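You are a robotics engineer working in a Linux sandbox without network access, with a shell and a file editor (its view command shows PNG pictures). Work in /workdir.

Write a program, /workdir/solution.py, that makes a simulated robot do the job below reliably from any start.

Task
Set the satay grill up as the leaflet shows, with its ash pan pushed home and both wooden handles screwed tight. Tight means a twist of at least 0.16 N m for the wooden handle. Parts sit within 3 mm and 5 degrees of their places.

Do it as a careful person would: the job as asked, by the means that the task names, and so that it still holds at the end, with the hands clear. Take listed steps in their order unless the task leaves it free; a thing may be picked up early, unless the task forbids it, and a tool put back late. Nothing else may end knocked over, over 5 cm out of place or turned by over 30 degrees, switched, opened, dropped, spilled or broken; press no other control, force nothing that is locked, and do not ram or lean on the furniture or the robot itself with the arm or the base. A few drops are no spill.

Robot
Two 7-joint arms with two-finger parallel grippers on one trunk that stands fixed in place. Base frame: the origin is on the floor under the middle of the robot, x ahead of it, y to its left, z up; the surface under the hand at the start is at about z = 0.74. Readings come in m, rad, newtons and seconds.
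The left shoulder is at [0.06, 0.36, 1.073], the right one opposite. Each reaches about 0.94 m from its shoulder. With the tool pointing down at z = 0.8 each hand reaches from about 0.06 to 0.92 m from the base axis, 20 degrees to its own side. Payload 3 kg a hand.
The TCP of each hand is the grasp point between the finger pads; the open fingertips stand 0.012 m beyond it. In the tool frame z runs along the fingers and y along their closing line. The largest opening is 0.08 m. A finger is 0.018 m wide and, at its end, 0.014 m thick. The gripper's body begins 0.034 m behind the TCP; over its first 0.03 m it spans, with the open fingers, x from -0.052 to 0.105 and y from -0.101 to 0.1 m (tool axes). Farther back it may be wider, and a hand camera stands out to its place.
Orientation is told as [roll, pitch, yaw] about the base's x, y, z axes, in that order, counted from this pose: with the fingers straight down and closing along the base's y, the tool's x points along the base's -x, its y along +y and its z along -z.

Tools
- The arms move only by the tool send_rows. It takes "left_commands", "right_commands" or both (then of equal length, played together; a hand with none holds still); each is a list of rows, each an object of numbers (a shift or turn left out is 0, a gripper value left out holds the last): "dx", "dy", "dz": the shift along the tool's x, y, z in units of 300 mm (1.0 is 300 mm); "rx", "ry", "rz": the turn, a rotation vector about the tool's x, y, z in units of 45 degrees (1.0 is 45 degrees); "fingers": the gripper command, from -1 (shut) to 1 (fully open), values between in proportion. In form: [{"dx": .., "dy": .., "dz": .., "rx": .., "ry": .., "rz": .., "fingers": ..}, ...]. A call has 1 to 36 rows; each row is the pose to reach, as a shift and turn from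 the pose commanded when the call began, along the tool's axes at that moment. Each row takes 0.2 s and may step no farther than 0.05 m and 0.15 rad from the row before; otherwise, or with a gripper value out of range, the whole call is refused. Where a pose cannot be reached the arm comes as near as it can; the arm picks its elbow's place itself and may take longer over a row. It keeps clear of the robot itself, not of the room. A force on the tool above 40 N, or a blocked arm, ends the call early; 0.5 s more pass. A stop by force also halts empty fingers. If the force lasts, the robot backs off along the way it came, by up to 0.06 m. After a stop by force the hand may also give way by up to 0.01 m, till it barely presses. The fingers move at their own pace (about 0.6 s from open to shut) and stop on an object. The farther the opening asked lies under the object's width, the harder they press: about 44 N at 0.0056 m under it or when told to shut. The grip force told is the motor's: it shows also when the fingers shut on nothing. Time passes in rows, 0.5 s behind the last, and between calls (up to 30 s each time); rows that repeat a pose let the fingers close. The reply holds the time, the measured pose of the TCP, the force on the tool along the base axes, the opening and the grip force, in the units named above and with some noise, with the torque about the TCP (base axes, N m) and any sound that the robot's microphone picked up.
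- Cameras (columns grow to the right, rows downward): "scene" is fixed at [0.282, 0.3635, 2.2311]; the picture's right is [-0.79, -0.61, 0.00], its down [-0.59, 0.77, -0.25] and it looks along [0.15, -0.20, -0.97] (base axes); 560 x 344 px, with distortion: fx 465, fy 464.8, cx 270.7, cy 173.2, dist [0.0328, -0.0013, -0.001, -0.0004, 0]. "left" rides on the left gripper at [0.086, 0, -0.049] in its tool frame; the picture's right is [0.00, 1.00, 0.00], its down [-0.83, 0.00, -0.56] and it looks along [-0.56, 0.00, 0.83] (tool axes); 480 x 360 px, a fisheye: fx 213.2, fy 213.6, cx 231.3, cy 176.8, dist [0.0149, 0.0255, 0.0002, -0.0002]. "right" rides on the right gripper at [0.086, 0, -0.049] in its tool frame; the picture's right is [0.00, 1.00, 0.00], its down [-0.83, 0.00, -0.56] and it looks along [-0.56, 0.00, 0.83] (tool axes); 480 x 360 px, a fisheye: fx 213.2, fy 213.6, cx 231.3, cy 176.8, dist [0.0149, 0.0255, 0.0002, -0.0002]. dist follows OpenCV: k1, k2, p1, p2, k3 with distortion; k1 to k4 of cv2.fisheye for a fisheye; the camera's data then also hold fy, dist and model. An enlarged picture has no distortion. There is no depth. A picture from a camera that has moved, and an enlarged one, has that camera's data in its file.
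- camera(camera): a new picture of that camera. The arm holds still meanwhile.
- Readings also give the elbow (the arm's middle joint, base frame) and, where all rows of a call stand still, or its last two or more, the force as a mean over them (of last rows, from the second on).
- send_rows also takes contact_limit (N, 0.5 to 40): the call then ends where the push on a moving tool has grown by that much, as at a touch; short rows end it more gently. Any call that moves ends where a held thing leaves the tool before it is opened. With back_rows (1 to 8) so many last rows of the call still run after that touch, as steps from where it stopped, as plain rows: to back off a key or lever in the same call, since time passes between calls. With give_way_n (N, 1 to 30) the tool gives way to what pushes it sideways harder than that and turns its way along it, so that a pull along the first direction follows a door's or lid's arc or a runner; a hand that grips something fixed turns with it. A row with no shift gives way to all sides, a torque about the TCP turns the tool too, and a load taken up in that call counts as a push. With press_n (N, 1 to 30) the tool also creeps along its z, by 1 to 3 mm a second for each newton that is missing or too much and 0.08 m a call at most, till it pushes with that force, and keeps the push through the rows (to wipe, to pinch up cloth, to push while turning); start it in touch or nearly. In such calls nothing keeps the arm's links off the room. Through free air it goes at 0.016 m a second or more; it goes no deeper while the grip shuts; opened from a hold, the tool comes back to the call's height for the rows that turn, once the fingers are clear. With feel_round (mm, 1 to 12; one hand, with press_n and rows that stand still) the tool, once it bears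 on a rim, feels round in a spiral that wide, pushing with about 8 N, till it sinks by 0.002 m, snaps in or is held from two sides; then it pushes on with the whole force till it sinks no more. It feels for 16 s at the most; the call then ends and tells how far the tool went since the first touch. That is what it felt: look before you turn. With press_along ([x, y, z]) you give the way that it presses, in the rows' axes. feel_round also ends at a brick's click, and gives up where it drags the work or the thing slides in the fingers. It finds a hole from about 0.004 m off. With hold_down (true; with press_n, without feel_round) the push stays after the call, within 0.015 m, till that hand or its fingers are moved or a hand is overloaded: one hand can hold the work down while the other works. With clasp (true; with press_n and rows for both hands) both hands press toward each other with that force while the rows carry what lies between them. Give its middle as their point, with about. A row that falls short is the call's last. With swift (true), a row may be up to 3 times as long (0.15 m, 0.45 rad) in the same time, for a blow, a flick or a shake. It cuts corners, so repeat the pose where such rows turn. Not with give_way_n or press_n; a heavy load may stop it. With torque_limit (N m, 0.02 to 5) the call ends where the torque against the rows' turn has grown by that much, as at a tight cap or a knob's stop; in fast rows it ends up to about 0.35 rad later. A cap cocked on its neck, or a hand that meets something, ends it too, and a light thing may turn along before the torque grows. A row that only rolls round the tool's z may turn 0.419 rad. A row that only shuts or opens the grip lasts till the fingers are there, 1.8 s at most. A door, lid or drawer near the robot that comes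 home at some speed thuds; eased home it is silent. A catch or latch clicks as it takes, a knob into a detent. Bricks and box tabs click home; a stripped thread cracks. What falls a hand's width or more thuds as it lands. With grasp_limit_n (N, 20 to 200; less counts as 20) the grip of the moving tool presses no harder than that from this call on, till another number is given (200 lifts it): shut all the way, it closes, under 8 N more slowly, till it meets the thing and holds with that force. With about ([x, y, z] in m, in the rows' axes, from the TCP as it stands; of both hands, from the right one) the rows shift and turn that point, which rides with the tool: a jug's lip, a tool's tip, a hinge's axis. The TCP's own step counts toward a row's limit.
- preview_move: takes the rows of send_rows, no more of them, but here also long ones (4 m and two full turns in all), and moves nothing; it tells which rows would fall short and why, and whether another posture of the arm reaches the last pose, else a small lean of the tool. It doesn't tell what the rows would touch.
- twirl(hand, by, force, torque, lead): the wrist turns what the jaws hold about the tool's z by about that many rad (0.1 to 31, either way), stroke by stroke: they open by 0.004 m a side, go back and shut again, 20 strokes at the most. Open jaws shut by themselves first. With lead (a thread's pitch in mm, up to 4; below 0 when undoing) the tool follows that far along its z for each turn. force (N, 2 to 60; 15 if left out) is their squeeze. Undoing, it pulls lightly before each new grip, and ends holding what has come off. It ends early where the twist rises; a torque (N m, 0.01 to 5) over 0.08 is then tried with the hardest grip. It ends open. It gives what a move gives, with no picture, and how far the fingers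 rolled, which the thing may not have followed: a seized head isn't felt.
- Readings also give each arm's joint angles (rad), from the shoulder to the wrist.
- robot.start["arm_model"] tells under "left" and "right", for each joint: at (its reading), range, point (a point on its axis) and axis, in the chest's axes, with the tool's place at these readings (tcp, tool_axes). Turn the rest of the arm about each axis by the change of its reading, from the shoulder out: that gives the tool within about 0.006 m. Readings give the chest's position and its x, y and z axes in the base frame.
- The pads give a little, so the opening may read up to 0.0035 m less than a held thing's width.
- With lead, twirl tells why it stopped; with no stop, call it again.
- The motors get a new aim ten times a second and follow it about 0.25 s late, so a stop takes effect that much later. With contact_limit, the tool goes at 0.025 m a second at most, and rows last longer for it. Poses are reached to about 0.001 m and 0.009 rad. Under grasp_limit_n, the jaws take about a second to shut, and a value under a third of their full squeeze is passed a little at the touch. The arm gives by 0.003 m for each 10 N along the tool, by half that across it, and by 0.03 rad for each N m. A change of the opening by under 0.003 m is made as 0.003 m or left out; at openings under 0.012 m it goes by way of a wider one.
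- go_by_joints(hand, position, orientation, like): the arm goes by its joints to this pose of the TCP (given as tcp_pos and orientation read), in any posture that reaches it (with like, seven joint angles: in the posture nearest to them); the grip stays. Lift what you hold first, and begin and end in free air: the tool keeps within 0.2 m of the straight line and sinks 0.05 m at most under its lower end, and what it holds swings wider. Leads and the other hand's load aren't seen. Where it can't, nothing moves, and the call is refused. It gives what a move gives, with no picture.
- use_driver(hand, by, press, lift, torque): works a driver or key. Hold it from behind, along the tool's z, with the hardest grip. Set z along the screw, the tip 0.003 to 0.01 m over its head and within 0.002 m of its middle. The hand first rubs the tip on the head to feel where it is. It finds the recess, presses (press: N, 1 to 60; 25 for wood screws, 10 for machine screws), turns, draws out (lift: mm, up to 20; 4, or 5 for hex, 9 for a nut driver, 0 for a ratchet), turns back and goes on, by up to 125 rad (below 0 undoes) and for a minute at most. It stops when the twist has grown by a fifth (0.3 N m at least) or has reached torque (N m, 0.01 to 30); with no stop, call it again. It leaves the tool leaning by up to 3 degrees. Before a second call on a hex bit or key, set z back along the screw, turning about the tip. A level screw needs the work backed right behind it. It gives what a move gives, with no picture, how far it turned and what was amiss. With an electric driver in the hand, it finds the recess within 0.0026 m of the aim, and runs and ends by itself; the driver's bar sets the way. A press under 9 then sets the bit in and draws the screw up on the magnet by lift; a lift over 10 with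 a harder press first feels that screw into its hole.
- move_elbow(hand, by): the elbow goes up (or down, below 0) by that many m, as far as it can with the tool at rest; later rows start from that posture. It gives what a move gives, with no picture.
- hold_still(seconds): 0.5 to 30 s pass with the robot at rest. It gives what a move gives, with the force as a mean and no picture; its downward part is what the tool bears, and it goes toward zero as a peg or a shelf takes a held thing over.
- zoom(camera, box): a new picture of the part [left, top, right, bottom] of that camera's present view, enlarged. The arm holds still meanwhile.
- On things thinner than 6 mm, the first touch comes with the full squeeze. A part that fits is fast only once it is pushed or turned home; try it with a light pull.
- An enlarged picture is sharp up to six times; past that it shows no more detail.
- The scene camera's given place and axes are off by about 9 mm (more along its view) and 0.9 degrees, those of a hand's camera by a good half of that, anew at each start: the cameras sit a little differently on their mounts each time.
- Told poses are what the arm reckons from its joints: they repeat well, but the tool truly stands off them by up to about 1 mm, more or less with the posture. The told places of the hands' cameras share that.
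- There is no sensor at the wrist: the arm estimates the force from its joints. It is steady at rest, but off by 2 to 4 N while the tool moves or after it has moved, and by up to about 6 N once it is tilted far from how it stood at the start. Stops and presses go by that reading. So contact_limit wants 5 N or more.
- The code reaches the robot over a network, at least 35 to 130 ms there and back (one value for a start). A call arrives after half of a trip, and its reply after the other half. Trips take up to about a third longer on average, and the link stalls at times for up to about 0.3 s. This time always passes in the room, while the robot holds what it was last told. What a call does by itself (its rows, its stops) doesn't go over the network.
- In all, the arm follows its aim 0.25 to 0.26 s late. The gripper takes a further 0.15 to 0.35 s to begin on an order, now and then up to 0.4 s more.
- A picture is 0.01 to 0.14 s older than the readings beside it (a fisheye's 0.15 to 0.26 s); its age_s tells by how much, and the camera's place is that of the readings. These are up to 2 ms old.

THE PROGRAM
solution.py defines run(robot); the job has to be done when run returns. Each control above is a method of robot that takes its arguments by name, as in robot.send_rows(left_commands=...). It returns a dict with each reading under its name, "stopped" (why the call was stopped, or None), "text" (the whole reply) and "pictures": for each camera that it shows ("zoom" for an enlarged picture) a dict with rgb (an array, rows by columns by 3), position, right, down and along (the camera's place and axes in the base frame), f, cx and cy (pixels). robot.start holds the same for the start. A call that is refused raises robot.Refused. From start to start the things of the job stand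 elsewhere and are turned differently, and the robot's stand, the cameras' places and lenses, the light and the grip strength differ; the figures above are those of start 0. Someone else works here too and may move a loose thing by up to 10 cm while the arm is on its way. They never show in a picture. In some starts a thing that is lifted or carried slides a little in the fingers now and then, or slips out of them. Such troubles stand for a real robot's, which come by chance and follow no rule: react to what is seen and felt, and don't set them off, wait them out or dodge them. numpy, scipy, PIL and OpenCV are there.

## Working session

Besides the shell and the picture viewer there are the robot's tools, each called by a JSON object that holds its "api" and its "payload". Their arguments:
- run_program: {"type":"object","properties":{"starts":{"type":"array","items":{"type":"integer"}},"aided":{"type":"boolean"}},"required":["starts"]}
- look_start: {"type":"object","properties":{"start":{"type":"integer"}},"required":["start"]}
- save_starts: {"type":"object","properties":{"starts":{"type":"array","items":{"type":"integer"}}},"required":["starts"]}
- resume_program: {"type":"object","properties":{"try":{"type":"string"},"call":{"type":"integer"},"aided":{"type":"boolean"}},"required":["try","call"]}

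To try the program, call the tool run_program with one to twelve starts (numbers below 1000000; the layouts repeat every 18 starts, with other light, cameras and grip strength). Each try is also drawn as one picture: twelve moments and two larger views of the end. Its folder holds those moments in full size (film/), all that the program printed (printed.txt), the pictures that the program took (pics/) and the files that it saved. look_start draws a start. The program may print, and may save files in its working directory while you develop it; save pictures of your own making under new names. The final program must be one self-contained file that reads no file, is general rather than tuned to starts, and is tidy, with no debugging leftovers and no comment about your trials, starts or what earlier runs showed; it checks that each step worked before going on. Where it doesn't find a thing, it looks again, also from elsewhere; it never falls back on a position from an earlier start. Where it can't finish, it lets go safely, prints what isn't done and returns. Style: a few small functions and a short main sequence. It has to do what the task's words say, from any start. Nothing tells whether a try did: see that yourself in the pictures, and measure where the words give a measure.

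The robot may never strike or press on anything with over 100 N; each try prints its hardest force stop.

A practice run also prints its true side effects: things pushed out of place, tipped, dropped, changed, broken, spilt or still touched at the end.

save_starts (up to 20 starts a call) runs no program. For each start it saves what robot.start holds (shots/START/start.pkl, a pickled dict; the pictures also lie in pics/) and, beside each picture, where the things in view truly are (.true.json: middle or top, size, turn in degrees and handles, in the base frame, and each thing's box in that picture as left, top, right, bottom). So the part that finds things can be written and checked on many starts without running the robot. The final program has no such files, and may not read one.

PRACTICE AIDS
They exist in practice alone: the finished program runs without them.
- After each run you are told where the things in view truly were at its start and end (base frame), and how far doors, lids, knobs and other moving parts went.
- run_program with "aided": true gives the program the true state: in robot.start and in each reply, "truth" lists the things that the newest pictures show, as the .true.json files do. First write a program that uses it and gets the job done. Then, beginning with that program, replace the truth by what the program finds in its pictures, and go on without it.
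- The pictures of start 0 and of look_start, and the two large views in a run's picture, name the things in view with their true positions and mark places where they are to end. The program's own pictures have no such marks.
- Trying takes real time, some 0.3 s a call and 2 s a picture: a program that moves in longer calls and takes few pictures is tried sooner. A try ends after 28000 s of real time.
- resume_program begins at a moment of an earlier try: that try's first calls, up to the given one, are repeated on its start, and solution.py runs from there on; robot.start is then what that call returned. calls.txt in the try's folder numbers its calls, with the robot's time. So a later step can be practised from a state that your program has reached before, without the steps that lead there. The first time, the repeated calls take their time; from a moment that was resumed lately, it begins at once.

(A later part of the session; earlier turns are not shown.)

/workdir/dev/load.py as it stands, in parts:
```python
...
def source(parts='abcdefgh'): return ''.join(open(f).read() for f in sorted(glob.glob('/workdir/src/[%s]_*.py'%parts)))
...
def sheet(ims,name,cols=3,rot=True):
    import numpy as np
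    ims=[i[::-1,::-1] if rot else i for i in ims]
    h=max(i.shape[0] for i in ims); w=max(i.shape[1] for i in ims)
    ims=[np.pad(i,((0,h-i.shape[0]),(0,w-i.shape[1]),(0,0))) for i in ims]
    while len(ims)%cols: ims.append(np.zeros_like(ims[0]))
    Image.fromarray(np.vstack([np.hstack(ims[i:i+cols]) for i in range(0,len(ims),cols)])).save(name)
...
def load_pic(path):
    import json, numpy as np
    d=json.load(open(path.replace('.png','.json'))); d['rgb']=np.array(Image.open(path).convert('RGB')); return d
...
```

{"api": "run_program", "payload": {"starts": [1012,1013,1014,1015,1016,1017,1018,1019,1020,1021]}}

```text
start 1012: the program ran to its end; ended at 1209 s after 584 calls; force stops 0; side effects: none; picture: runs/044_start1012/film.png
truly, at the start (base frame, m): satay grill middle [0.747, 0.127, 0.798], turned -88.0 degrees; ash pan middle [0.511, 0.152, 0.752], turned -90.0 degrees; fire grate middle [0.691, 0.462, 0.757], turned 5.0 degrees; charcoal log middle [0.499, 0.391, 0.757], turned -74.0 degrees; skewer bar middle [0.657, -0.122, 0.749], turned -2.0 degrees; charcoal log middle [0.594, 0.318, 0.757], turned -79.0 degrees; skewer bar middle [0.653, -0.203, 0.749], turned -9.0 degrees; wind shield middle [0.682, 0.604, 0.788], turned -17.0 degrees; basting pot middle [0.534, -0.039, 0.764], turned -150.0 degrees; basting pot lid middle [0.613, -0.285, 0.755], turned -111.0 degrees; wooden handle middle [0.505, -0.355, 0.756], turned -22.0 degrees; wooden handle middle [0.739, -0.294, 0.756], turned 176.0 degrees
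truly, at the end (base frame, m): satay grill middle [0.726, 0.176, 0.798], turned -100.0 degrees; ash pan middle [0.735, 0.175, 0.786], turned -100.0 degrees; fire grate middle [0.755, 0.17, 0.818], turned -100.0 degrees; charcoal log middle [0.767, 0.241, 0.822], turned -100.0 degrees; skewer bar middle [0.725, 0.176, 0.85], turned -100.0 degrees; charcoal log middle [0.742, 0.101, 0.822], turned -100.0 degrees; skewer bar middle [0.784, 0.165, 0.85], turned -100.0 degrees; wind shield middle [0.809, 0.159, 0.856], turned -100.0 degrees; basting pot middle [0.644, 0.05, 0.822], turned 180.0 degrees; basting pot lid middle [0.644, 0.051, 0.854], turned -111.0 degrees; wooden handle middle [0.79, 0.364, 0.847], turned -132.0 degrees; wooden handle middle [0.719, -0.024, 0.847], turned -91.0 degrees; slotted block middle [0.682, 0.604, 0.753], turned -107.0 degrees
the left hand did not get where it was sent (stopped in row 5 (left hand): the held thing left the tool; the commanded pose is now the measured one)
the wind shield could not be lined up

start 1013: the program ran to its end; ended at 1254 s after 575 calls; force stops 0; side effects: none; picture: runs/044_start1013/film.png
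truly, at the start (base frame, m): satay grill middle [0.79, 0.044, 0.798], turned -97.0 degrees; ash pan middle [0.573, 0.066, 0.752], turned 86.0 degrees; fire grate middle [0.696, 0.364, 0.757], turned 1.0 degrees; charcoal log middle [0.537, 0.248, 0.757], turned -80.0 degrees; skewer bar middle [0.711, -0.21, 0.749], turned 0.0 degrees; charcoal log middle [0.621, 0.243, 0.757], turned -80.0 degrees; skewer bar middle [0.652, -0.26, 0.749], turned 1.0 degrees; wind shield middle [0.749, 0.48, 0.788], turned 7.0 degrees; basting pot middle [0.576, -0.152, 0.764], turned 179.0 degrees; basting pot lid middle [0.713, -0.458, 0.755], turned 13.0 degrees; wooden handle middle [0.579, -0.375, 0.756], turned -65.0 degrees; wooden handle middle [0.681, -0.32, 0.756], turned 13.0 degrees; grill leaflet middle [1.043, 0.059, 0.873], turned -88.0 degrees; slotted block middle [0.749, 0.48, 0.753], turned -83.0 degrees
truly, at the end (base frame, m): satay grill middle [0.682, 0.055, 0.798], turned -100.0 degrees; ash pan middle [0.692, 0.054, 0.786], turned -100.0 degrees; fire grate middle [0.711, 0.05, 0.818], turned -100.0 degrees; charcoal log middle [0.724, 0.12, 0.822], turned -100.0 degrees; skewer bar middle [0.681, 0.055, 0.85], turned -101.0 degrees; charcoal log middle [0.699, -0.02, 0.822], turned -100.0 degrees; skewer bar middle [0.741, 0.045, 0.85], turned 80.0 degrees; wind shield middle [0.764, 0.039, 0.856], turned -100.0 degrees; basting pot middle [0.6, -0.07, 0.822], turned 164.0 degrees; basting pot lid middle [0.6, -0.071, 0.854], turned 165.0 degrees; wooden handle middle [0.746, 0.244, 0.847], turned 175.0 degrees; wooden handle middle [0.676, -0.144, 0.847], turned -160.0 degrees; slotted block middle [0.749, 0.479, 0.753], turned -83.0 degrees
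the ash pan did not go into its place
the ash pan is no longer where it was

start 1014: the program ran to its end; ended at 883 s after 388 calls; force stops 0; side effects: none; picture: runs/044_start1014/film.png
truly, at the start (base frame, m): satay grill middle [0.681, 0.049, 0.798], turned -95.0 degrees; ash pan middle [0.484, 0.035, 0.752], turned -92.0 degrees; fire grate middle [0.615, 0.367, 0.757], turned 2.0 degrees; charcoal log middle [0.438, 0.235, 0.757], turned -92.0 degrees; skewer bar middle [0.585, -0.215, 0.749], turned 0.0 degrees; charcoal log middle [0.519, 0.232, 0.757], turned -66.0 degrees; skewer bar middle [0.607, -0.281, 0.749], turned -174.0 degrees; wind shield middle [0.521, 0.494, 0.788], turned 24.0 degrees; basting pot middle [0.517, -0.114, 0.764], turned -81.0 degrees; basting pot lid middle [0.45, -0.438, 0.755], turned -51.0 degrees; wooden handle middle [0.568, -0.375, 0.756], turned -76.0 degrees; wooden handle middle [0.629, -0.431, 0.756], turned 109.0 degrees; grill leaflet middle [0.933, 0.039, 0.873], turned -90.0 degrees
truly, at the end (base frame, m): satay grill middle [0.68, 0.049, 0.798], turned -96.0 degrees; ash pan middle [0.689, 0.047, 0.786], turned -95.0 degrees; fire grate middle [0.709, 0.046, 0.818], turned -95.0 degrees; charcoal log middle [0.717, 0.118, 0.822], turned -95.0 degrees; skewer bar middle [0.739, 0.044, 0.85], turned 84.0 degrees; charcoal log middle [0.702, -0.024, 0.822], turned -95.0 degrees; skewer bar middle [0.679, 0.049, 0.85], turned 84.0 degrees; wind shield middle [0.764, 0.041, 0.856], turned 84.0 degrees; basting pot middle [0.608, -0.082, 0.822], turned -32.0 degrees; basting pot lid middle [0.609, -0.082, 0.854], turned -76.0 degrees; wooden handle middle [0.728, 0.242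, 0.847], turned -3.0 degrees; wooden handle middle [0.69, -0.15, 0.847], turned -153.0 degrees; slotted block middle [0.521, 0.494, 0.753], turned -66.0 degrees
the right hand did not get where it was sent (stopped in row 5 (right hand): the held thing left the tool; the commanded pose is now the measured one)

start 1015: the program ran to its end; ended at 1070 s after 453 calls; force stops 1, the hardest at 40 N; side effects: none; picture: runs/044_start1015/film.png
truly, at the start (base frame, m): satay grill middle [0.745, 0.121, 0.798], turned 89.0 degrees; ash pan middle [0.544, 0.113, 0.752], turned -88.0 degrees; fire grate middle [0.675, 0.419, 0.757], turned 3.0 degrees; charcoal log middle [0.482, 0.321, 0.757], turned -87.0 degrees; skewer bar middle [0.629, -0.165, 0.749], turned -7.0 degrees; charcoal log middle [0.594, 0.281, 0.757], turned -93.0 degrees; skewer bar middle [0.641, -0.219, 0.749], turned -1.0 degrees; wind shield middle [0.603, 0.543, 0.788], turned 9.0 degrees; basting pot middle [0.521, -0.091, 0.764], turned -9.0 degrees; basting pot lid middle [0.579, -0.286, 0.755], turned 116.0 degrees; wooden handle middle [0.709, -0.322, 0.756], turned -19.0 degrees; wooden handle middle [0.76, -0.434, 0.756], turned -55.0 degrees
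truly, at the end (base frame, m): satay grill middle [0.712, 0.126, 0.798], turned -90.0 degrees; ash pan middle [0.721, 0.126, 0.786], turned -90.0 degrees; fire grate middle [0.741, 0.125, 0.818], turned 91.0 degrees; charcoal log middle [0.74, 0.197, 0.822], turned -90.0 degrees; skewer bar middle [0.711, 0.127, 0.85], turned -90.0 degrees; charcoal log middle [0.742, 0.054, 0.822], turned -89.0 degrees; skewer bar middle [0.77, 0.126, 0.85], turned -90.0 degrees; wind shield middle [0.795, 0.125, 0.856], turned -90.0 degrees; basting pot middle [0.654, -0.012, 0.822], turned -164.0 degrees; basting pot lid middle [0.654, -0.013, 0.854], turned 172.0 degrees; wooden handle middle [0.741, 0.323, 0.847], turned -175.0 degrees; wooden handle middle [0.741, -0.071, 0.847], turned 179.0 degrees; slotted block middle [0.603, 0.543, 0.753], turned -81.0 degrees
the grill is no longer where it was

start 1016: the program ran to its end; ended at 711 s after 268 calls; force stops 0; side effects: none; picture: runs/044_start1016/film.png
truly, at the start (base frame, m): satay grill middle [0.73, 0.164, 0.798], turned 87.0 degrees; ash pan middle [0.507, 0.142, 0.752], turned -92.0 degrees; fire grate middle [0.634, 0.467, 0.757], turned 0.0 degrees; charcoal log middle [0.48, 0.313, 0.757], turned 120.0 degrees; skewer bar middle [0.642, -0.113, 0.749], turned 2.0 degrees; charcoal log middle [0.567, 0.341, 0.757], turned -95.0 degrees; skewer bar middle [0.77, -0.306, 0.749], turned 106.0 degrees; wind shield middle [0.715, 0.605, 0.788], turned -17.0 degrees; basting pot middle [0.562, -0.013, 0.764], turned 14.0 degrees; basting pot lid middle [0.496, -0.244, 0.755], turned -1.0 degrees; wooden handle middle [0.669, -0.202, 0.756], turned 149.0 degrees; wooden handle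 middle [0.582, -0.214, 0.756], turned 38.0 degrees
truly, at the end (base frame, m): satay grill middle [0.612, -0.121, 0.809], turned -4.0 degrees; ash pan middle [0.507, 0.142, 0.752], turned -92.0 degrees; fire grate middle [0.634, 0.467, 0.757], turned 0.0 degrees; charcoal log middle [0.48, 0.313, 0.757], turned 120.0 degrees; skewer bar middle [0.641, -0.113, 0.749], turned 2.0 degrees; charcoal log middle [0.567, 0.341, 0.757], turned -95.0 degrees; skewer bar middle [0.77, -0.306, 0.749], turned 106.0 degrees; wind shield middle [0.715, 0.605, 0.788], turned -17.0 degrees; basting pot middle [0.563, -0.013, 0.764], turned 14.0 degrees; basting pot lid middle [0.496, -0.244, 0.755], turned -1.0 degrees; wooden handle middle [0.669, -0.202, 0.756], turned 149.0 degrees; wooden handle middle [0.582, -0.214, 0.756], turned 38.0 degrees; slotted block middle [0.715, 0.605, 0.753], turned -107.0 degrees
the grill could not be carried (stopped in row 12 (right hand): the held thing left the tool; the commanded pose is now the measured one)
the grill was not found
the grill was not found
the grill was not found
the grill was not found
the grill was not found
the grill was not found
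not done: wooden handle, ash pan, fire grate, charcoal log, skewer bar, wind shield, basting pot, pot lid

start 1017: the program ran to its end; ended at 1169 s after 501 calls; force stops 0; side effects: none; picture: runs/044_start1017/film.png
truly, at the start (base frame, m): satay grill middle [0.633, 0.063, 0.798], turned -98.0 degrees; ash pan middle [0.405, 0.027, 0.752], turned -92.0 degrees; fire grate middle [0.532, 0.369, 0.757], turned 3.0 degrees; charcoal log middle [0.398, 0.21, 0.757], turned -80.0 degrees; skewer bar middle [0.538, -0.212, 0.749], turned -1.0 degrees; charcoal log middle [0.475, 0.235, 0.757], turned -94.0 degrees; skewer bar middle [0.541, -0.418, 0.749], turned 174.0 degrees; wind shield middle [0.464, 0.48, 0.788], turned -11.0 degrees; basting pot middle [0.389, -0.132, 0.764], turned -141.0 degrees; basting pot lid middle [0.48, -0.271, 0.755], turned 108.0 degrees; wooden handle middle [0.679, -0.262, 0.756], turned -48.0 degrees; wooden handle middle [0.578, -0.33, 0.756], turned 44.0 degrees; grill leaflet middle [0.898, 0.1, 0.873], turned -90.0 degrees; slotted block middle [0.464, 0.48, 0.753], turned -101.0 degrees; satay tray middle [0.87, -0.4, 0.751], turned -93.0 degrees
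truly, at the end (base frame, m): satay grill middle [0.633, 0.064, 0.798], turned -98.0 degrees; ash pan middle [0.643, 0.063, 0.786], turned -98.0 degrees; fire grate middle [0.663, 0.06, 0.818], turned -98.0 degrees; charcoal log middle [0.674, 0.131, 0.822], turned -98.0 degrees; skewer bar middle [0.692, 0.055, 0.85], turned 82.0 degrees; charcoal log middle [0.653, -0.01, 0.822], turned -98.0 degrees; skewer bar middle [0.632, 0.064, 0.85], turned -98.0 degrees; wind shield middle [0.717, 0.053, 0.856], turned -98.0 degrees; basting pot middle [0.556, -0.064, 0.822], turned 161.0 degrees; basting pot lid middle [0.557, -0.064, 0.854], turned -130.0 degrees; wooden handle middle [0.635, -0.135, 0.847], turned -67.0 degrees; wooden handle middle [0.69, 0.255, 0.847], turned -172.0 degrees; slotted block middle [0.464, 0.48, 0.753], turned -101.0 degrees
the right hand did not get where it was sent (stopped in row 8 (right hand): the held thing left the tool; the commanded pose is now the measured one)
the fire grate is no longer where it was
the right hand did not get where it was sent (stopped in row 5 (right hand): the held thing left the tool; the commanded pose is now the measured one)

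start 1018: the program ran to its end; ended at 1042 s after 483 calls; force stops 0; side effects: none; picture: runs/044_start1018/film.png
truly, at the start (base frame, m): satay grill middle [0.849, 0.037, 0.798], turned 84.0 degrees; ash pan middle [0.622, 0.063, 0.752], turned -86.0 degrees; fire grate middle [0.722, 0.363, 0.757], turned 0.0 degrees; charcoal log middle [0.574, 0.238, 0.757], turned -82.0 degrees; skewer bar middle [0.762, -0.217, 0.749], turned 3.0 degrees; charcoal log middle [0.658, 0.243, 0.757], turned -105.0 degrees; skewer bar middle [0.735, -0.275, 0.749], turned 0.0 degrees; wind shield middle [0.729, 0.475, 0.788], turned 4.0 degrees; basting pot middle [0.592, -0.148, 0.764], turned 104.0 degrees; basting pot lid middle [0.605, -0.37, 0.755], turned -40.0 degrees; wooden handle middle [0.83, -0.388, 0.756], turned -122.0 degrees; wooden handle middle [0.696, -0.337, 0.756], turned 97.0 degrees
truly, at the end (base frame, m): satay grill middle [0.68, 0.055, 0.798], turned -100.0 degrees; ash pan middle [0.69, 0.055, 0.786], turned -100.0 degrees; fire grate middle [0.709, 0.051, 0.818], turned -99.0 degrees; charcoal log middle [0.721, 0.121, 0.822], turned -99.0 degrees; skewer bar middle [0.739, 0.046, 0.85], turned 81.0 degrees; charcoal log middle [0.698, -0.019, 0.822], turned -100.0 degrees; skewer bar middle [0.679, 0.056, 0.85], turned -100.0 degrees; wind shield middle [0.763, 0.04, 0.856], turned -100.0 degrees; basting pot middle [0.599, -0.07, 0.822], turned 74.0 degrees; basting pot lid middle [0.599, -0.07, 0.854], turned -145.0 degrees; wooden handle middle [0.743, 0.245, 0.847], turned -168.0 degrees; wooden handle middle [0.676, -0.144, 0.847], turned 116.0 degrees; slotted block middle [0.729, 0.475, 0.753], turned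 -86.0 degrees

start 1019: the program ran to its end; ended at 898 s after 428 calls; force stops 0; side effects: none; picture: runs/044_start1019/film.png
truly, at the start (base frame, m): satay grill middle [0.788, 0.105, 0.798], turned 85.0 degrees; ash pan middle [0.603, 0.117, 0.752], turned -90.0 degrees; fire grate middle [0.704, 0.414, 0.757], turned -3.0 degrees; charcoal log middle [0.511, 0.325, 0.757], turned -86.0 degrees; skewer bar middle [0.664, -0.19, 0.749], turned 0.0 degrees; charcoal log middle [0.586, 0.284, 0.757], turned -95.0 degrees; skewer bar middle [0.685, -0.225, 0.749], turned 0.0 degrees; wind shield middle [0.685, 0.528, 0.788], turned -11.0 degrees; basting pot middle [0.604, -0.108, 0.764], turned 41.0 degrees; basting pot lid middle [0.628, -0.299, 0.755], turned 21.0 degrees; wooden handle middle [0.865, -0.158, 0.756], turned 150.0 degrees; wooden handle middle [0.777, -0.316, 0.756], turned -26.0 degrees; slotted block middle [0.685, 0.528, 0.753], turned -101.0 degrees
truly, at the end (base frame, m): satay grill middle [0.696, 0.108, 0.798], turned -90.0 degrees; ash pan middle [0.705, 0.108, 0.786], turned -90.0 degrees; fire grate middle [0.726, 0.108, 0.818], turned -90.0 degrees; charcoal log middle [0.724, 0.181, 0.822], turned -90.0 degrees; skewer bar middle [0.754, 0.109, 0.85], turned -90.0 degrees; charcoal log middle [0.726, 0.038, 0.822], turned -90.0 degrees; skewer bar middle [0.695, 0.108, 0.85], turned 90.0 degrees; wind shield middle [0.78, 0.107, 0.856], turned -89.0 degrees; basting pot middle [0.639, -0.03, 0.822], turned 52.0 degrees; basting pot lid middle [0.638, -0.029, 0.854], turned 62.0 degrees; wooden handle middle [0.724, 0.305, 0.847], turned -28.0 degrees; wooden handle middle [0.726, -0.089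, 0.847], turned -151.0 degrees; slotted block middle [0.685, 0.528, 0.753], turned -101.0 degrees

start 1020: the program ran to its end; ended at 819 s after 363 calls; force stops 0; side effects: none; picture: runs/044_start1020/film.png
truly, at the start (base frame, m): satay grill middle [0.676, 0.174, 0.798], turned -90.0 degrees; ash pan middle [0.478, 0.159, 0.752], turned -83.0 degrees; fire grate middle [0.601, 0.468, 0.757], turned -1.0 degrees; charcoal log middle [0.429, 0.36, 0.757], turned 21.0 degrees; skewer bar middle [0.743, -0.095, 0.749], turned 3.0 degrees; charcoal log middle [0.526, 0.348, 0.757], turned -88.0 degrees; skewer bar middle [0.561, -0.166, 0.749], turned -1.0 degrees; wind shield middle [0.526, 0.584, 0.788], turned -20.0 degrees; basting pot middle [0.47, -0.035, 0.764], turned -68.0 degrees; basting pot lid middle [0.595, -0.26, 0.755], turned 175.0 degrees; wooden handle middle [0.674, -0.23, 0.756], turned 106.0 degrees; wooden handle middle [0.497, -0.311, 0.756], turned -33.0 degrees; slotted block middle [0.526, 0.584, 0.753], turned -110.0 degrees
truly, at the end (base frame, m): satay grill middle [0.676, 0.174, 0.798], turned -90.0 degrees; ash pan middle [0.686, 0.174, 0.786], turned -90.0 degrees; fire grate middle [0.704, 0.174, 0.818], turned -90.0 degrees; charcoal log middle [0.707, 0.244, 0.822], turned -91.0 degrees; skewer bar middle [0.735, 0.174, 0.85], turned -90.0 degrees; charcoal log middle [0.706, 0.103, 0.822], turned -90.0 degrees; skewer bar middle [0.675, 0.173, 0.85], turned -90.0 degrees; wind shield middle [0.76, 0.172, 0.856], turned -90.0 degrees; basting pot middle [0.616, 0.036, 0.822], turned 107.0 degrees; basting pot lid middle [0.617, 0.037, 0.854], turned -101.0 degrees; wooden handle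 middle [0.704, -0.023, 0.847], turned -57.0 degrees; wooden handle middle [0.707, 0.371, 0.847], turned 0.0 degrees; slotted block middle [0.526, 0.583, 0.753], turned -110.0 degrees

start 1021: the program ran to its end; ended at 821 s after 376 calls; force stops 0; side effects: none; picture: runs/044_start1021/film.png
truly, at the start (base frame, m): satay grill middle [0.71, 0.113, 0.798], turned -96.0 degrees; ash pan middle [0.523, 0.103, 0.752], turned -89.0 degrees; fire grate middle [0.636, 0.423, 0.757], turned -2.0 degrees; charcoal log middle [0.486, 0.304, 0.757], turned -64.0 degrees; skewer bar middle [0.618, -0.173, 0.749], turned 6.0 degrees; charcoal log middle [0.57, 0.29, 0.757], turned -93.0 degrees; skewer bar middle [0.686, -0.235, 0.749], turned 180.0 degrees; wind shield middle [0.639, 0.548, 0.788], turned -24.0 degrees; basting pot middle [0.511, -0.078, 0.764], turned -116.0 degrees; basting pot lid middle [0.576, -0.311, 0.755], turned -82.0 degrees; wooden handle middle [0.763, -0.366, 0.756], turned 66.0 degrees; wooden handle middle [0.484, -0.299, 0.756], turned -44.0 degrees
truly, at the end (base frame, m): satay grill middle [0.71, 0.113, 0.798], turned -96.0 degrees; ash pan middle [0.719, 0.112, 0.786], turned -96.0 degrees; fire grate middle [0.738, 0.109, 0.818], turned -96.0 degrees; charcoal log middle [0.747, 0.18, 0.822], turned -96.0 degrees; skewer bar middle [0.709, 0.112, 0.85], turned -96.0 degrees; charcoal log middle [0.732, 0.039, 0.822], turned -96.0 degrees; skewer bar middle [0.769, 0.107, 0.85], turned -96.0 degrees; wind shield middle [0.793, 0.105, 0.856], turned -96.0 degrees; basting pot middle [0.637, -0.017, 0.822], turned 84.0 degrees; basting pot lid middle [0.637, -0.017, 0.854], turned -34.0 degrees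; wooden handle middle [0.717, -0.086, 0.847], turned 173.0 degrees; wooden handle middle [0.76, 0.305, 0.847], turned 146.0 degrees; slotted block middle [0.639, 0.548, 0.753], turned -114.0 degrees
```

```bash
cd /workdir; cat tools/ends.py; python tools/ends.py <<'EOF'
1012 726 176 -100 735 175 755 170 767 241 725 176 742 101 784 165 809 159 644 50 644 51 790 364 719 -24
1013 682 55 -100 692 54 711 50 724 120 681 55 699 -20 741 45 764 39 600 -70 600 -71 746 244 676 -144
1014 680 49 -96 689 47 709 46 717 118 739 44 702 -24 679 49 764 41 608 -82 609 -82 728 242 690 -150
1015 712 126 -90 721 126 741 125 740 197 711 127 742 54 770 126 795 125 654 -12 654 -13 741 323 741 -71
1017 633 64 -98 643 63 663 60 674 131 692 55 653 -10 632 64 717 53 556 -64 557 -64 635 -135 690 255
1018 680 55 -100 690 55 709 51 721 121 739 46 698 -19 679 56 763 40 599 -70 599 -70 743 245 676 -144
1019 696 108 -90 705 108 726 108 724 181 754 109 726 38 695 108 780 107 639 -30 638 -29 724 305 726 -89
1020 676 174 -90 686 174 704 174 707 244 735 174 706 103 675 173 760 172 616 36 617 37 704 -23 707 371
1021 710 113 -96 719 112 738 109 747 180 709 112 732 39 769 107 793 105 637 -17 637 -17 717 -86 760 305
EOF
```

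```text
"""Offsets of the parts in the grill's frame. Input lines (mm): start grill_x y yaw | pan | grate | log | bar | log | bar | shield | pot | lid | handle | handle"""
import sys, numpy as np
NAMES='pan grate log bar log bar shield pot lid handle handle'.split()
SEATS=dict(pan=[(0,-19.4)],grate=[(0,0)],log=[(71,0),(-71,0)],bar=[(0,30),(0,-30)],shield=[(0,55)],pot=[(138,-88)],lid=[(138,-88)],handle=[(197,0),(-197,0)])
for line in sys.stdin:
    if not line.strip(): continue
    v=[float(x) for x in line.split()]; g=np.array(v[1:3]); P=np.array(v[4:]).reshape(-1,2)
    d=P[-1]-P[-2]; yaw=np.radians(v[3]); d*=np.sign(d@[np.cos(yaw),np.sin(yaw)]); X=d/np.linalg.norm(d); Y=np.array([-X[1],X[0]])
    o=((P[-1]+P[-2])+(g+29.5*Y))/3; out=[]; worst=0
    for n,p in zip(NAMES,P):
        q=np.array([(p-o)@X,(p-o)@Y]); e=min((q-s for s in SEATS[n]),key=np.linalg.norm); worst=max(worst,np.linalg.norm(e))
        if np.linalg.norm(e)>1.4: out.append('%s(%.1f %.1f)'%(n,*e))
    print(int(v[0]),'worst %.1f'%worst,*out)
1012 worst 1.4 pan(-1.2 -0.8)
1013 worst 1.6 shield(1.3 -0.9)
1014 worst 1.6 log(-1.4 0.9)
1015 worst 1.5 shield(1.0 -1.2)
1017 worst 1.8 log(-1.0 1.6)
1018 worst 1.4
1019 worst 2.1 log(-2.0 -0.8) bar(-0.8 -1.2) lid(-1.4 0.1)
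1020 worst 1.6 grate(-0.1 -1.5) shield(1.5 -0.5)
1021 worst 1.5 shield(-1.4 -0.6)
```

View /workdir/runs/044_start1016/film.png

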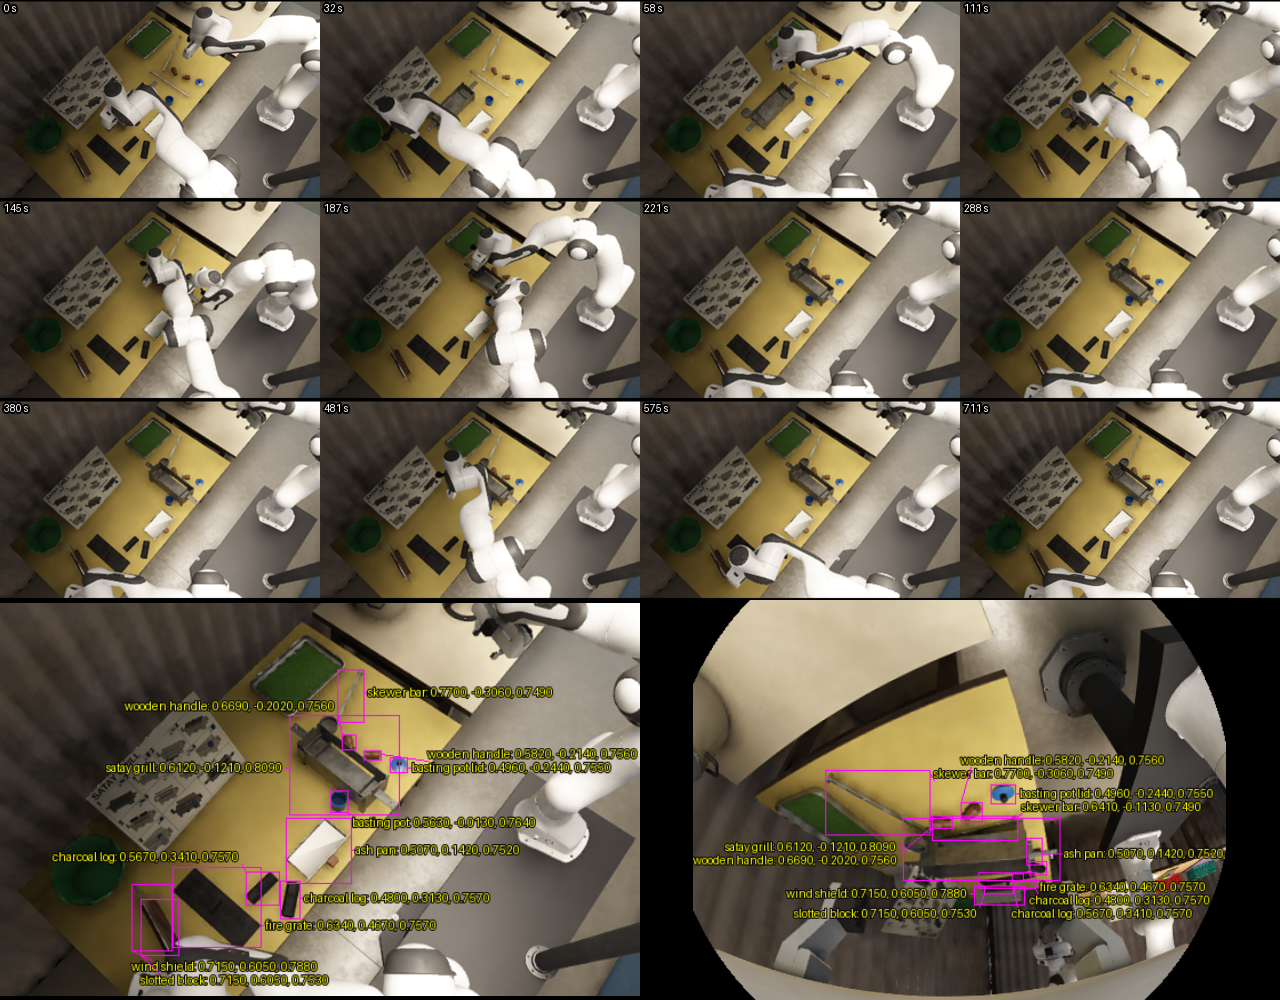

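```bash
cd /workdir; python - <<'EOF'
for s in (1013,1015,1016):
    L=[l.split() for l in open(f'/workdir/runs/044_start{s}/calls.txt')]
    print(s,' '.join(f"{l[0]}:{l[3][0] if l[3]!='move_elbow' else 'E'}{'('+l[1]+')' if l[3] in('twirl',) or int(l[0])%20==0 else ''}" for l in L[:290] if l[3]!='send_rows' or int(l[0])%20==0))
EOF
head -3 runs/044_start1015/calls.txt; grep -v "send_rows$\|camera$\|zoom$\|move_elbow$\|twirl$" runs/044_start1015/calls.txt
```

```text
1013 4:c 6:c 9:E 10:c 12:c 14:c 16:c 18:c 20:c(49.5) 23:E 24:c 26:c 28:c 30:c 33:c 35:c 39:c 40:s(126.7) 41:c 52:c 53:c 60:s(166.8) 66:c 67:c 73:c 77:c 80:s(207.0) 81:c 84:c 93:c 97:c 100:s(247.3) 101:c 103:c 104:z 113:t(327.1) 114:t(351.9) 116:c 117:z 120:s(363.9) 122:c 124:c 128:c 130:c 138:c 140:c(403.7) 144:c 146:c 147:z 155:t(498.1) 157:c 158:z 160:s(506.7) 163:c 165:c 169:c 171:c 172:z 176:c 177:z 179:c 180:z(530.6) 184:c 185:z 187:c 188:z 192:c 193:z 197:c 198:z 200:c(558.1) 201:z 205:c 206:z 210:c 211:z 217:c 218:z 220:c(579.5) 221:z 224:c 225:z 231:c 232:z 234:c 235:z 239:c 240:z(600.1) 243:c 244:z 246:c 247:z 251:c 252:z 256:c 257:z 260:s(638.7) 267:E 268:c 270:c 273:E 274:c 276:c 278:c 280:c(685.6) 282:c 284:c 287:E 288:c 290:c
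1015 4:c 6:c 9:c 11:c 13:c 15:c 17:c 19:c 20:s(56.0) 22:c 24:c 26:c 28:c 33:c 34:c 40:s(124.8) 50:c 51:c 59:g 60:s(172.2) 62:E 63:c 65:c 68:E 69:c 71:c 73:c 75:c 77:c 79:c 80:s(223.5) 82:E 83:c 85:c 87:c 89:c 94:c 95:c 100:s(294.6) 106:c 107:c 114:E 117:c 118:c 120:s(339.4) 134:c 135:c 137:E 140:s(392.9) 141:E 142:c 146:c 150:c 153:c 160:s(428.5) 164:E 165:c 167:c 171:c 173:E 174:c 175:z 180:s(458.0) 182:t(522.8) 183:t(556.2) 185:c 186:z 188:E 192:E 193:c 197:c 200:s(587.6) 201:c 203:E 204:c 212:c 216:c 220:c(625.3) 222:c 223:z 230:t(711.0) 232:c 233:z 237:c 239:c 240:s(728.0) 243:c 245:c 246:z 249:c 250:z 253:c 254:z 259:E 260:c(761.9) 263:c 267:c 269:c 270:z 275:c 276:z 279:c 280:z(789.3) 283:c 285:c 289:c
1016 4:c 6:c 9:E 10:c 12:c 14:c 16:c 18:c 20:c(49.8) 23:c 25:c 27:c 29:c 34:c 35:c 40:s(127.1) 47:c 48:c 52:g 58:c 59:c 60:s(185.6) 79:c 80:s(230.0) 81:c 84:E 85:c 87:c 89:c 91:c 93:c 95:c 98:E 99:c 100:s(279.8) 101:c 103:c 105:c 111:c 113:c 116:E 117:c 119:c 120:s(330.3) 121:c 123:c 125:c 127:c 130:E 131:c 133:c 135:c 137:c 140:s(382.1) 143:c 145:c 148:E 149:c 151:c 153:c 155:c 157:c 159:c 160:s(433.0) 162:E 163:c 165:c 167:c 169:c 175:c 177:c 180:c(482.6) 182:c 184:c 186:c 188:c 190:c 193:E 194:c 196:c 198:c 200:c(529.5) 206:c 208:c 211:E 212:c 214:c 216:c 218:c 220:c(583.6) 222:c 225:E 226:c 228:c 230:c 232:c 238:c 240:c(635.7) 243:E 244:c 246:c 248:c 250:c 252:c 254:c 257:E 258:c 260:c(686.3) 262:c 264:c
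1 4.1 s send_rows
2 8.0 s send_rows
3 12.4 s send_rows
59 170.8 s go_by_joints
```

View /workdir/runs/044_start1015/film.png

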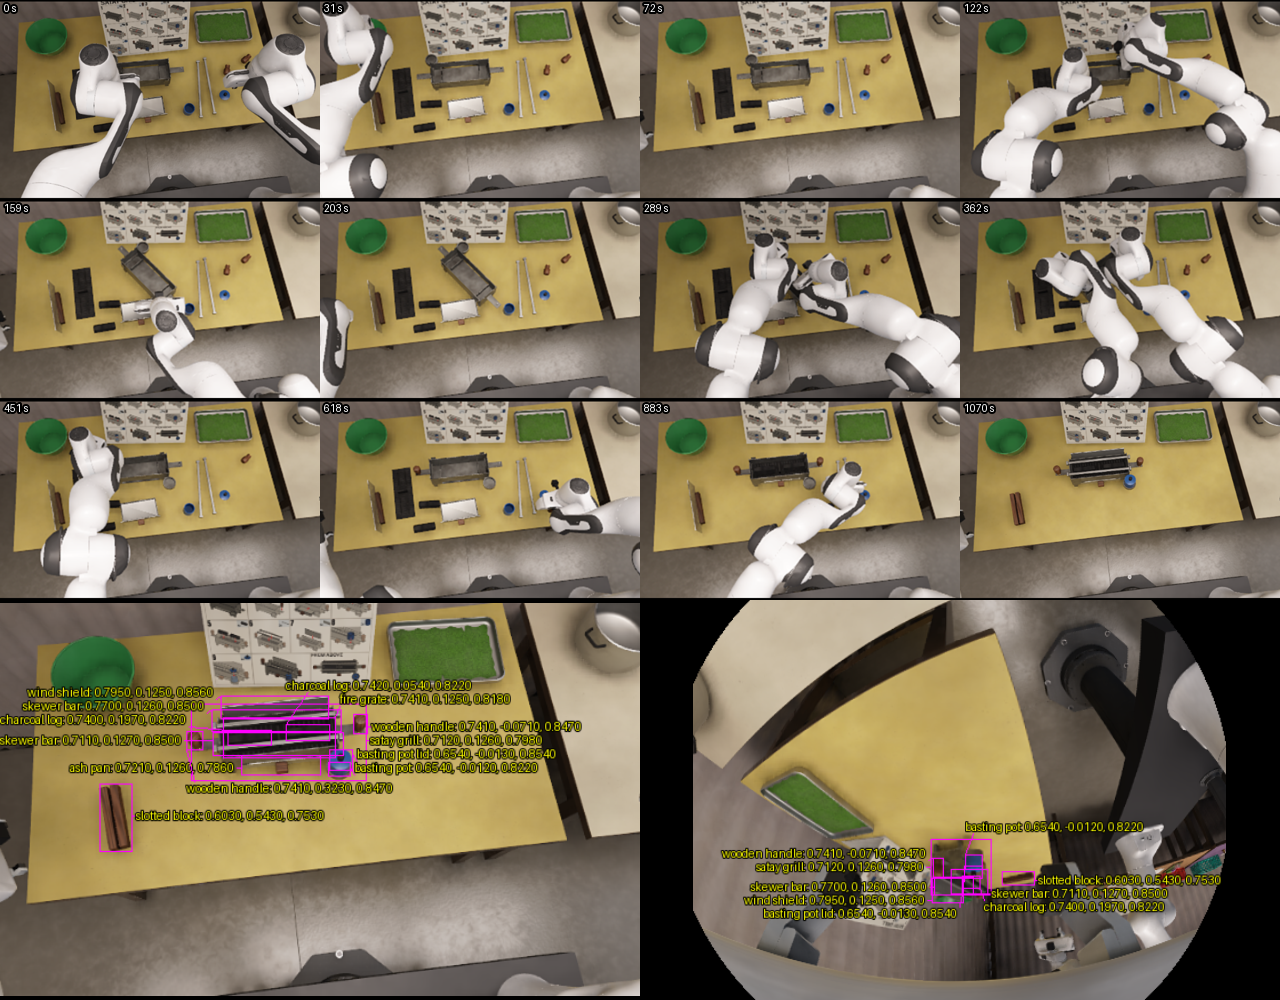

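View /workdir/runs/044_start1013/film.png

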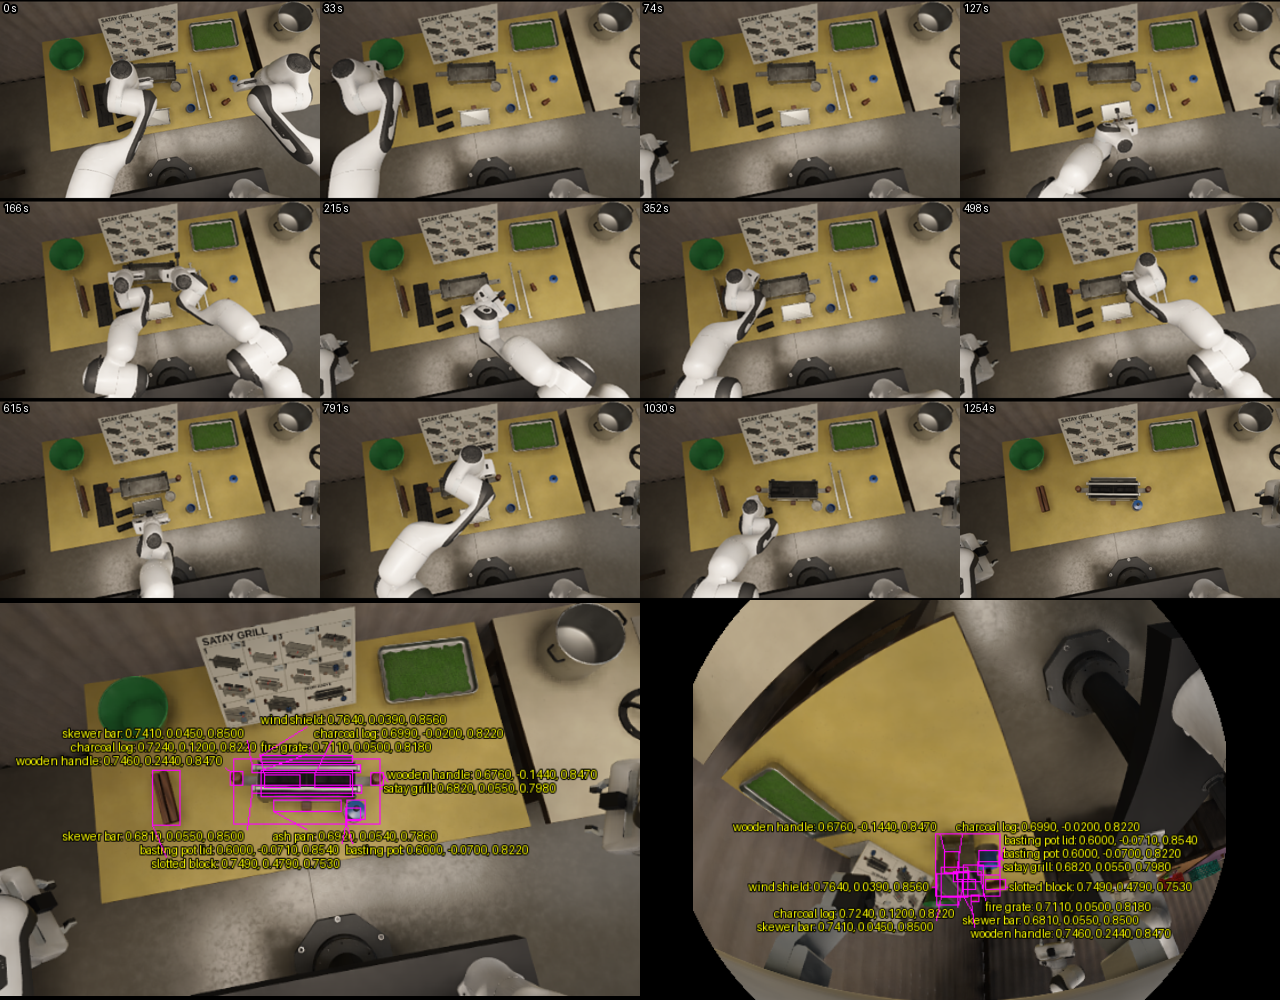

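```bash
cd /workdir; sed -n 160,266p runs/044_start1013/calls.txt | awk '{printf "%s:%s:%s ",$1,$2,substr($4,1,1)}'; echo; sed -n 28,60p runs/044_start1015/calls.txt | awk '{printf "%s:%s:%s ",$1,$2,substr($4,1,1)}'; echo;  sed -n 28,80p runs/044_start1016/calls.txt | awk '{printf "%s:%s:%s ",$1,$2,substr($4,1,1)}'; cat > /tmp/z8.py <<'EOF'
exec(open('/workdir/dev/load.py').read()); exec(source('abcdefg'))
def pics(run):
    import os
    d=f'/workdir/runs/{run}'; calls=[int(l.split()[0]) for l in open(d+'/calls.txt') if l.split()[-1] in('camera','zoom')]
    P=[p for p in sorted(glob.glob(d+'/pics/*.png')) if not os.path.basename(p).startswith('000')]
    return dict(zip(calls,P))
P=pics(sys.argv[1])
sheet([cv2.resize((255*(load_pic(P[int(c)])['rgb']/255.)**0.7).astype(np.uint8),(480,360)) for c in sys.argv[2:]],'/tmp/a.png',cols=3)
EOF
python /tmp/z8.py 044_start1013 165 169 171 176 179 180 184 192 193 205 217 256
```

```text
160:506.7:s 161:508.4:s 162:514.7:s 163:514.8:c 164:516.8:s 165:516.9:c 166:519.4:s 167:520.5:s 168:522.3:s 169:522.3:c 170:524.9:s 171:524.9:c 172:525.0:z 173:526.8:s 174:527.8:s 175:528.8:s 176:528.8:c 177:528.9:z 178:530.5:s 179:530.5:c 180:530.6:z 181:532.3:s 182:536.5:s 183:537.6:s 184:537.6:c 185:537.7:z 186:542.4:s 187:542.4:c 188:542.5:z 189:544.1:s 190:545.1:s 191:546.1:s 192:546.1:c 193:546.2:z 194:547.8:s 195:552.0:s 196:553.1:s 197:553.2:c 198:553.3:z 199:558.0:s 200:558.1:c 201:558.1:z 202:559.8:s 203:560.8:s 204:561.8:s 205:561.8:c 206:561.9:z 207:563.5:s 208:564.5:s 209:565.4:s 210:565.5:c 211:565.6:z 212:567.1:s 213:568.1:s 214:569.1:s 215:573.1:s 216:574.5:s 217:574.6:c 218:574.7:z 219:579.4:s 220:579.5:c 221:579.6:z 222:581.0:s 223:582.0:s 224:582.1:c 225:582.1:z 226:583.9:s 227:584.9:s 228:585.8:s 229:589.8:s 230:591.2:s 231:591.2:c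 232:591.3:z 233:596.1:s 234:596.2:c 235:596.2:z 236:598.0:s 237:599.0:s 238:599.9:s 239:600.0:c 240:600.1:z 241:602.0:s 242:608.3:s 243:608.4:c 244:608.5:z 245:614.9:s 246:615.0:c 247:615.0:z 248:616.7:s 249:617.6:s 250:618.6:s 251:618.6:c 252:618.7:z 253:620.2:s 254:621.2:s 255:627.5:s 256:627.6:c 257:627.7:z 258:634.0:s 259:637.0:s 260:638.7:s 261:639.5:s 262:643.0:s 263:644.0:s 264:649.2:s 265:650.9:s 266:655.1:s 
28:71.7:c 29:103.1:s 30:107.6:s 31:109.2:s 32:114.9:s 33:115.0:c 34:115.1:c 35:117.3:s 36:118.3:s 37:119.3:s 38:122.0:s 39:123.8:s 40:124.8:s 41:125.8:s 42:128.4:s 43:129.6:s 44:130.6:s 45:138.6:s 46:142.4:s 47:144.0:s 48:145.2:s 49:147.2:s 50:147.3:c 51:147.5:c 52:149.1:s 53:150.6:s 54:152.0:s 55:153.4:s 56:158.9:s 57:160.5:s 58:166.0:s 59:170.8:g 60:172.2:s 
28:73.3:s 29:73.4:c 30:104.8:s 31:109.2:s 32:110.6:s 33:116.4:s 34:116.5:c 35:116.6:c 36:119.0:s 37:121.6:s 38:123.5:s 39:126.1:s 40:127.1:s 41:128.3:s 42:136.9:s 43:143.3:s 44:145.3:s 45:146.5:s 46:149.3:s 47:149.4:c 48:149.5:c 49:155.8:s 50:157.4:s 51:162.7:s 52:167.4:g 53:169.1:s 54:170.4:s 55:176.5:s 56:177.9:s 57:183.3:s 58:183.4:c 59:183.5:c 60:185.6:s 61:186.6:s 62:187.6:s 63:190.2:s 64:192.0:s 65:194.6:s 66:195.8:s 67:197.0:s 68:199.8:s 69:201.9:s 70:203.3:s 71:204.4:s 72:206.4:s 73:208.4:s 74:214.1:s 75:215.3:s 76:220.5:s 77:222.2:s 78:226.4:s 79:226.5:c 80:230.0:s 
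```

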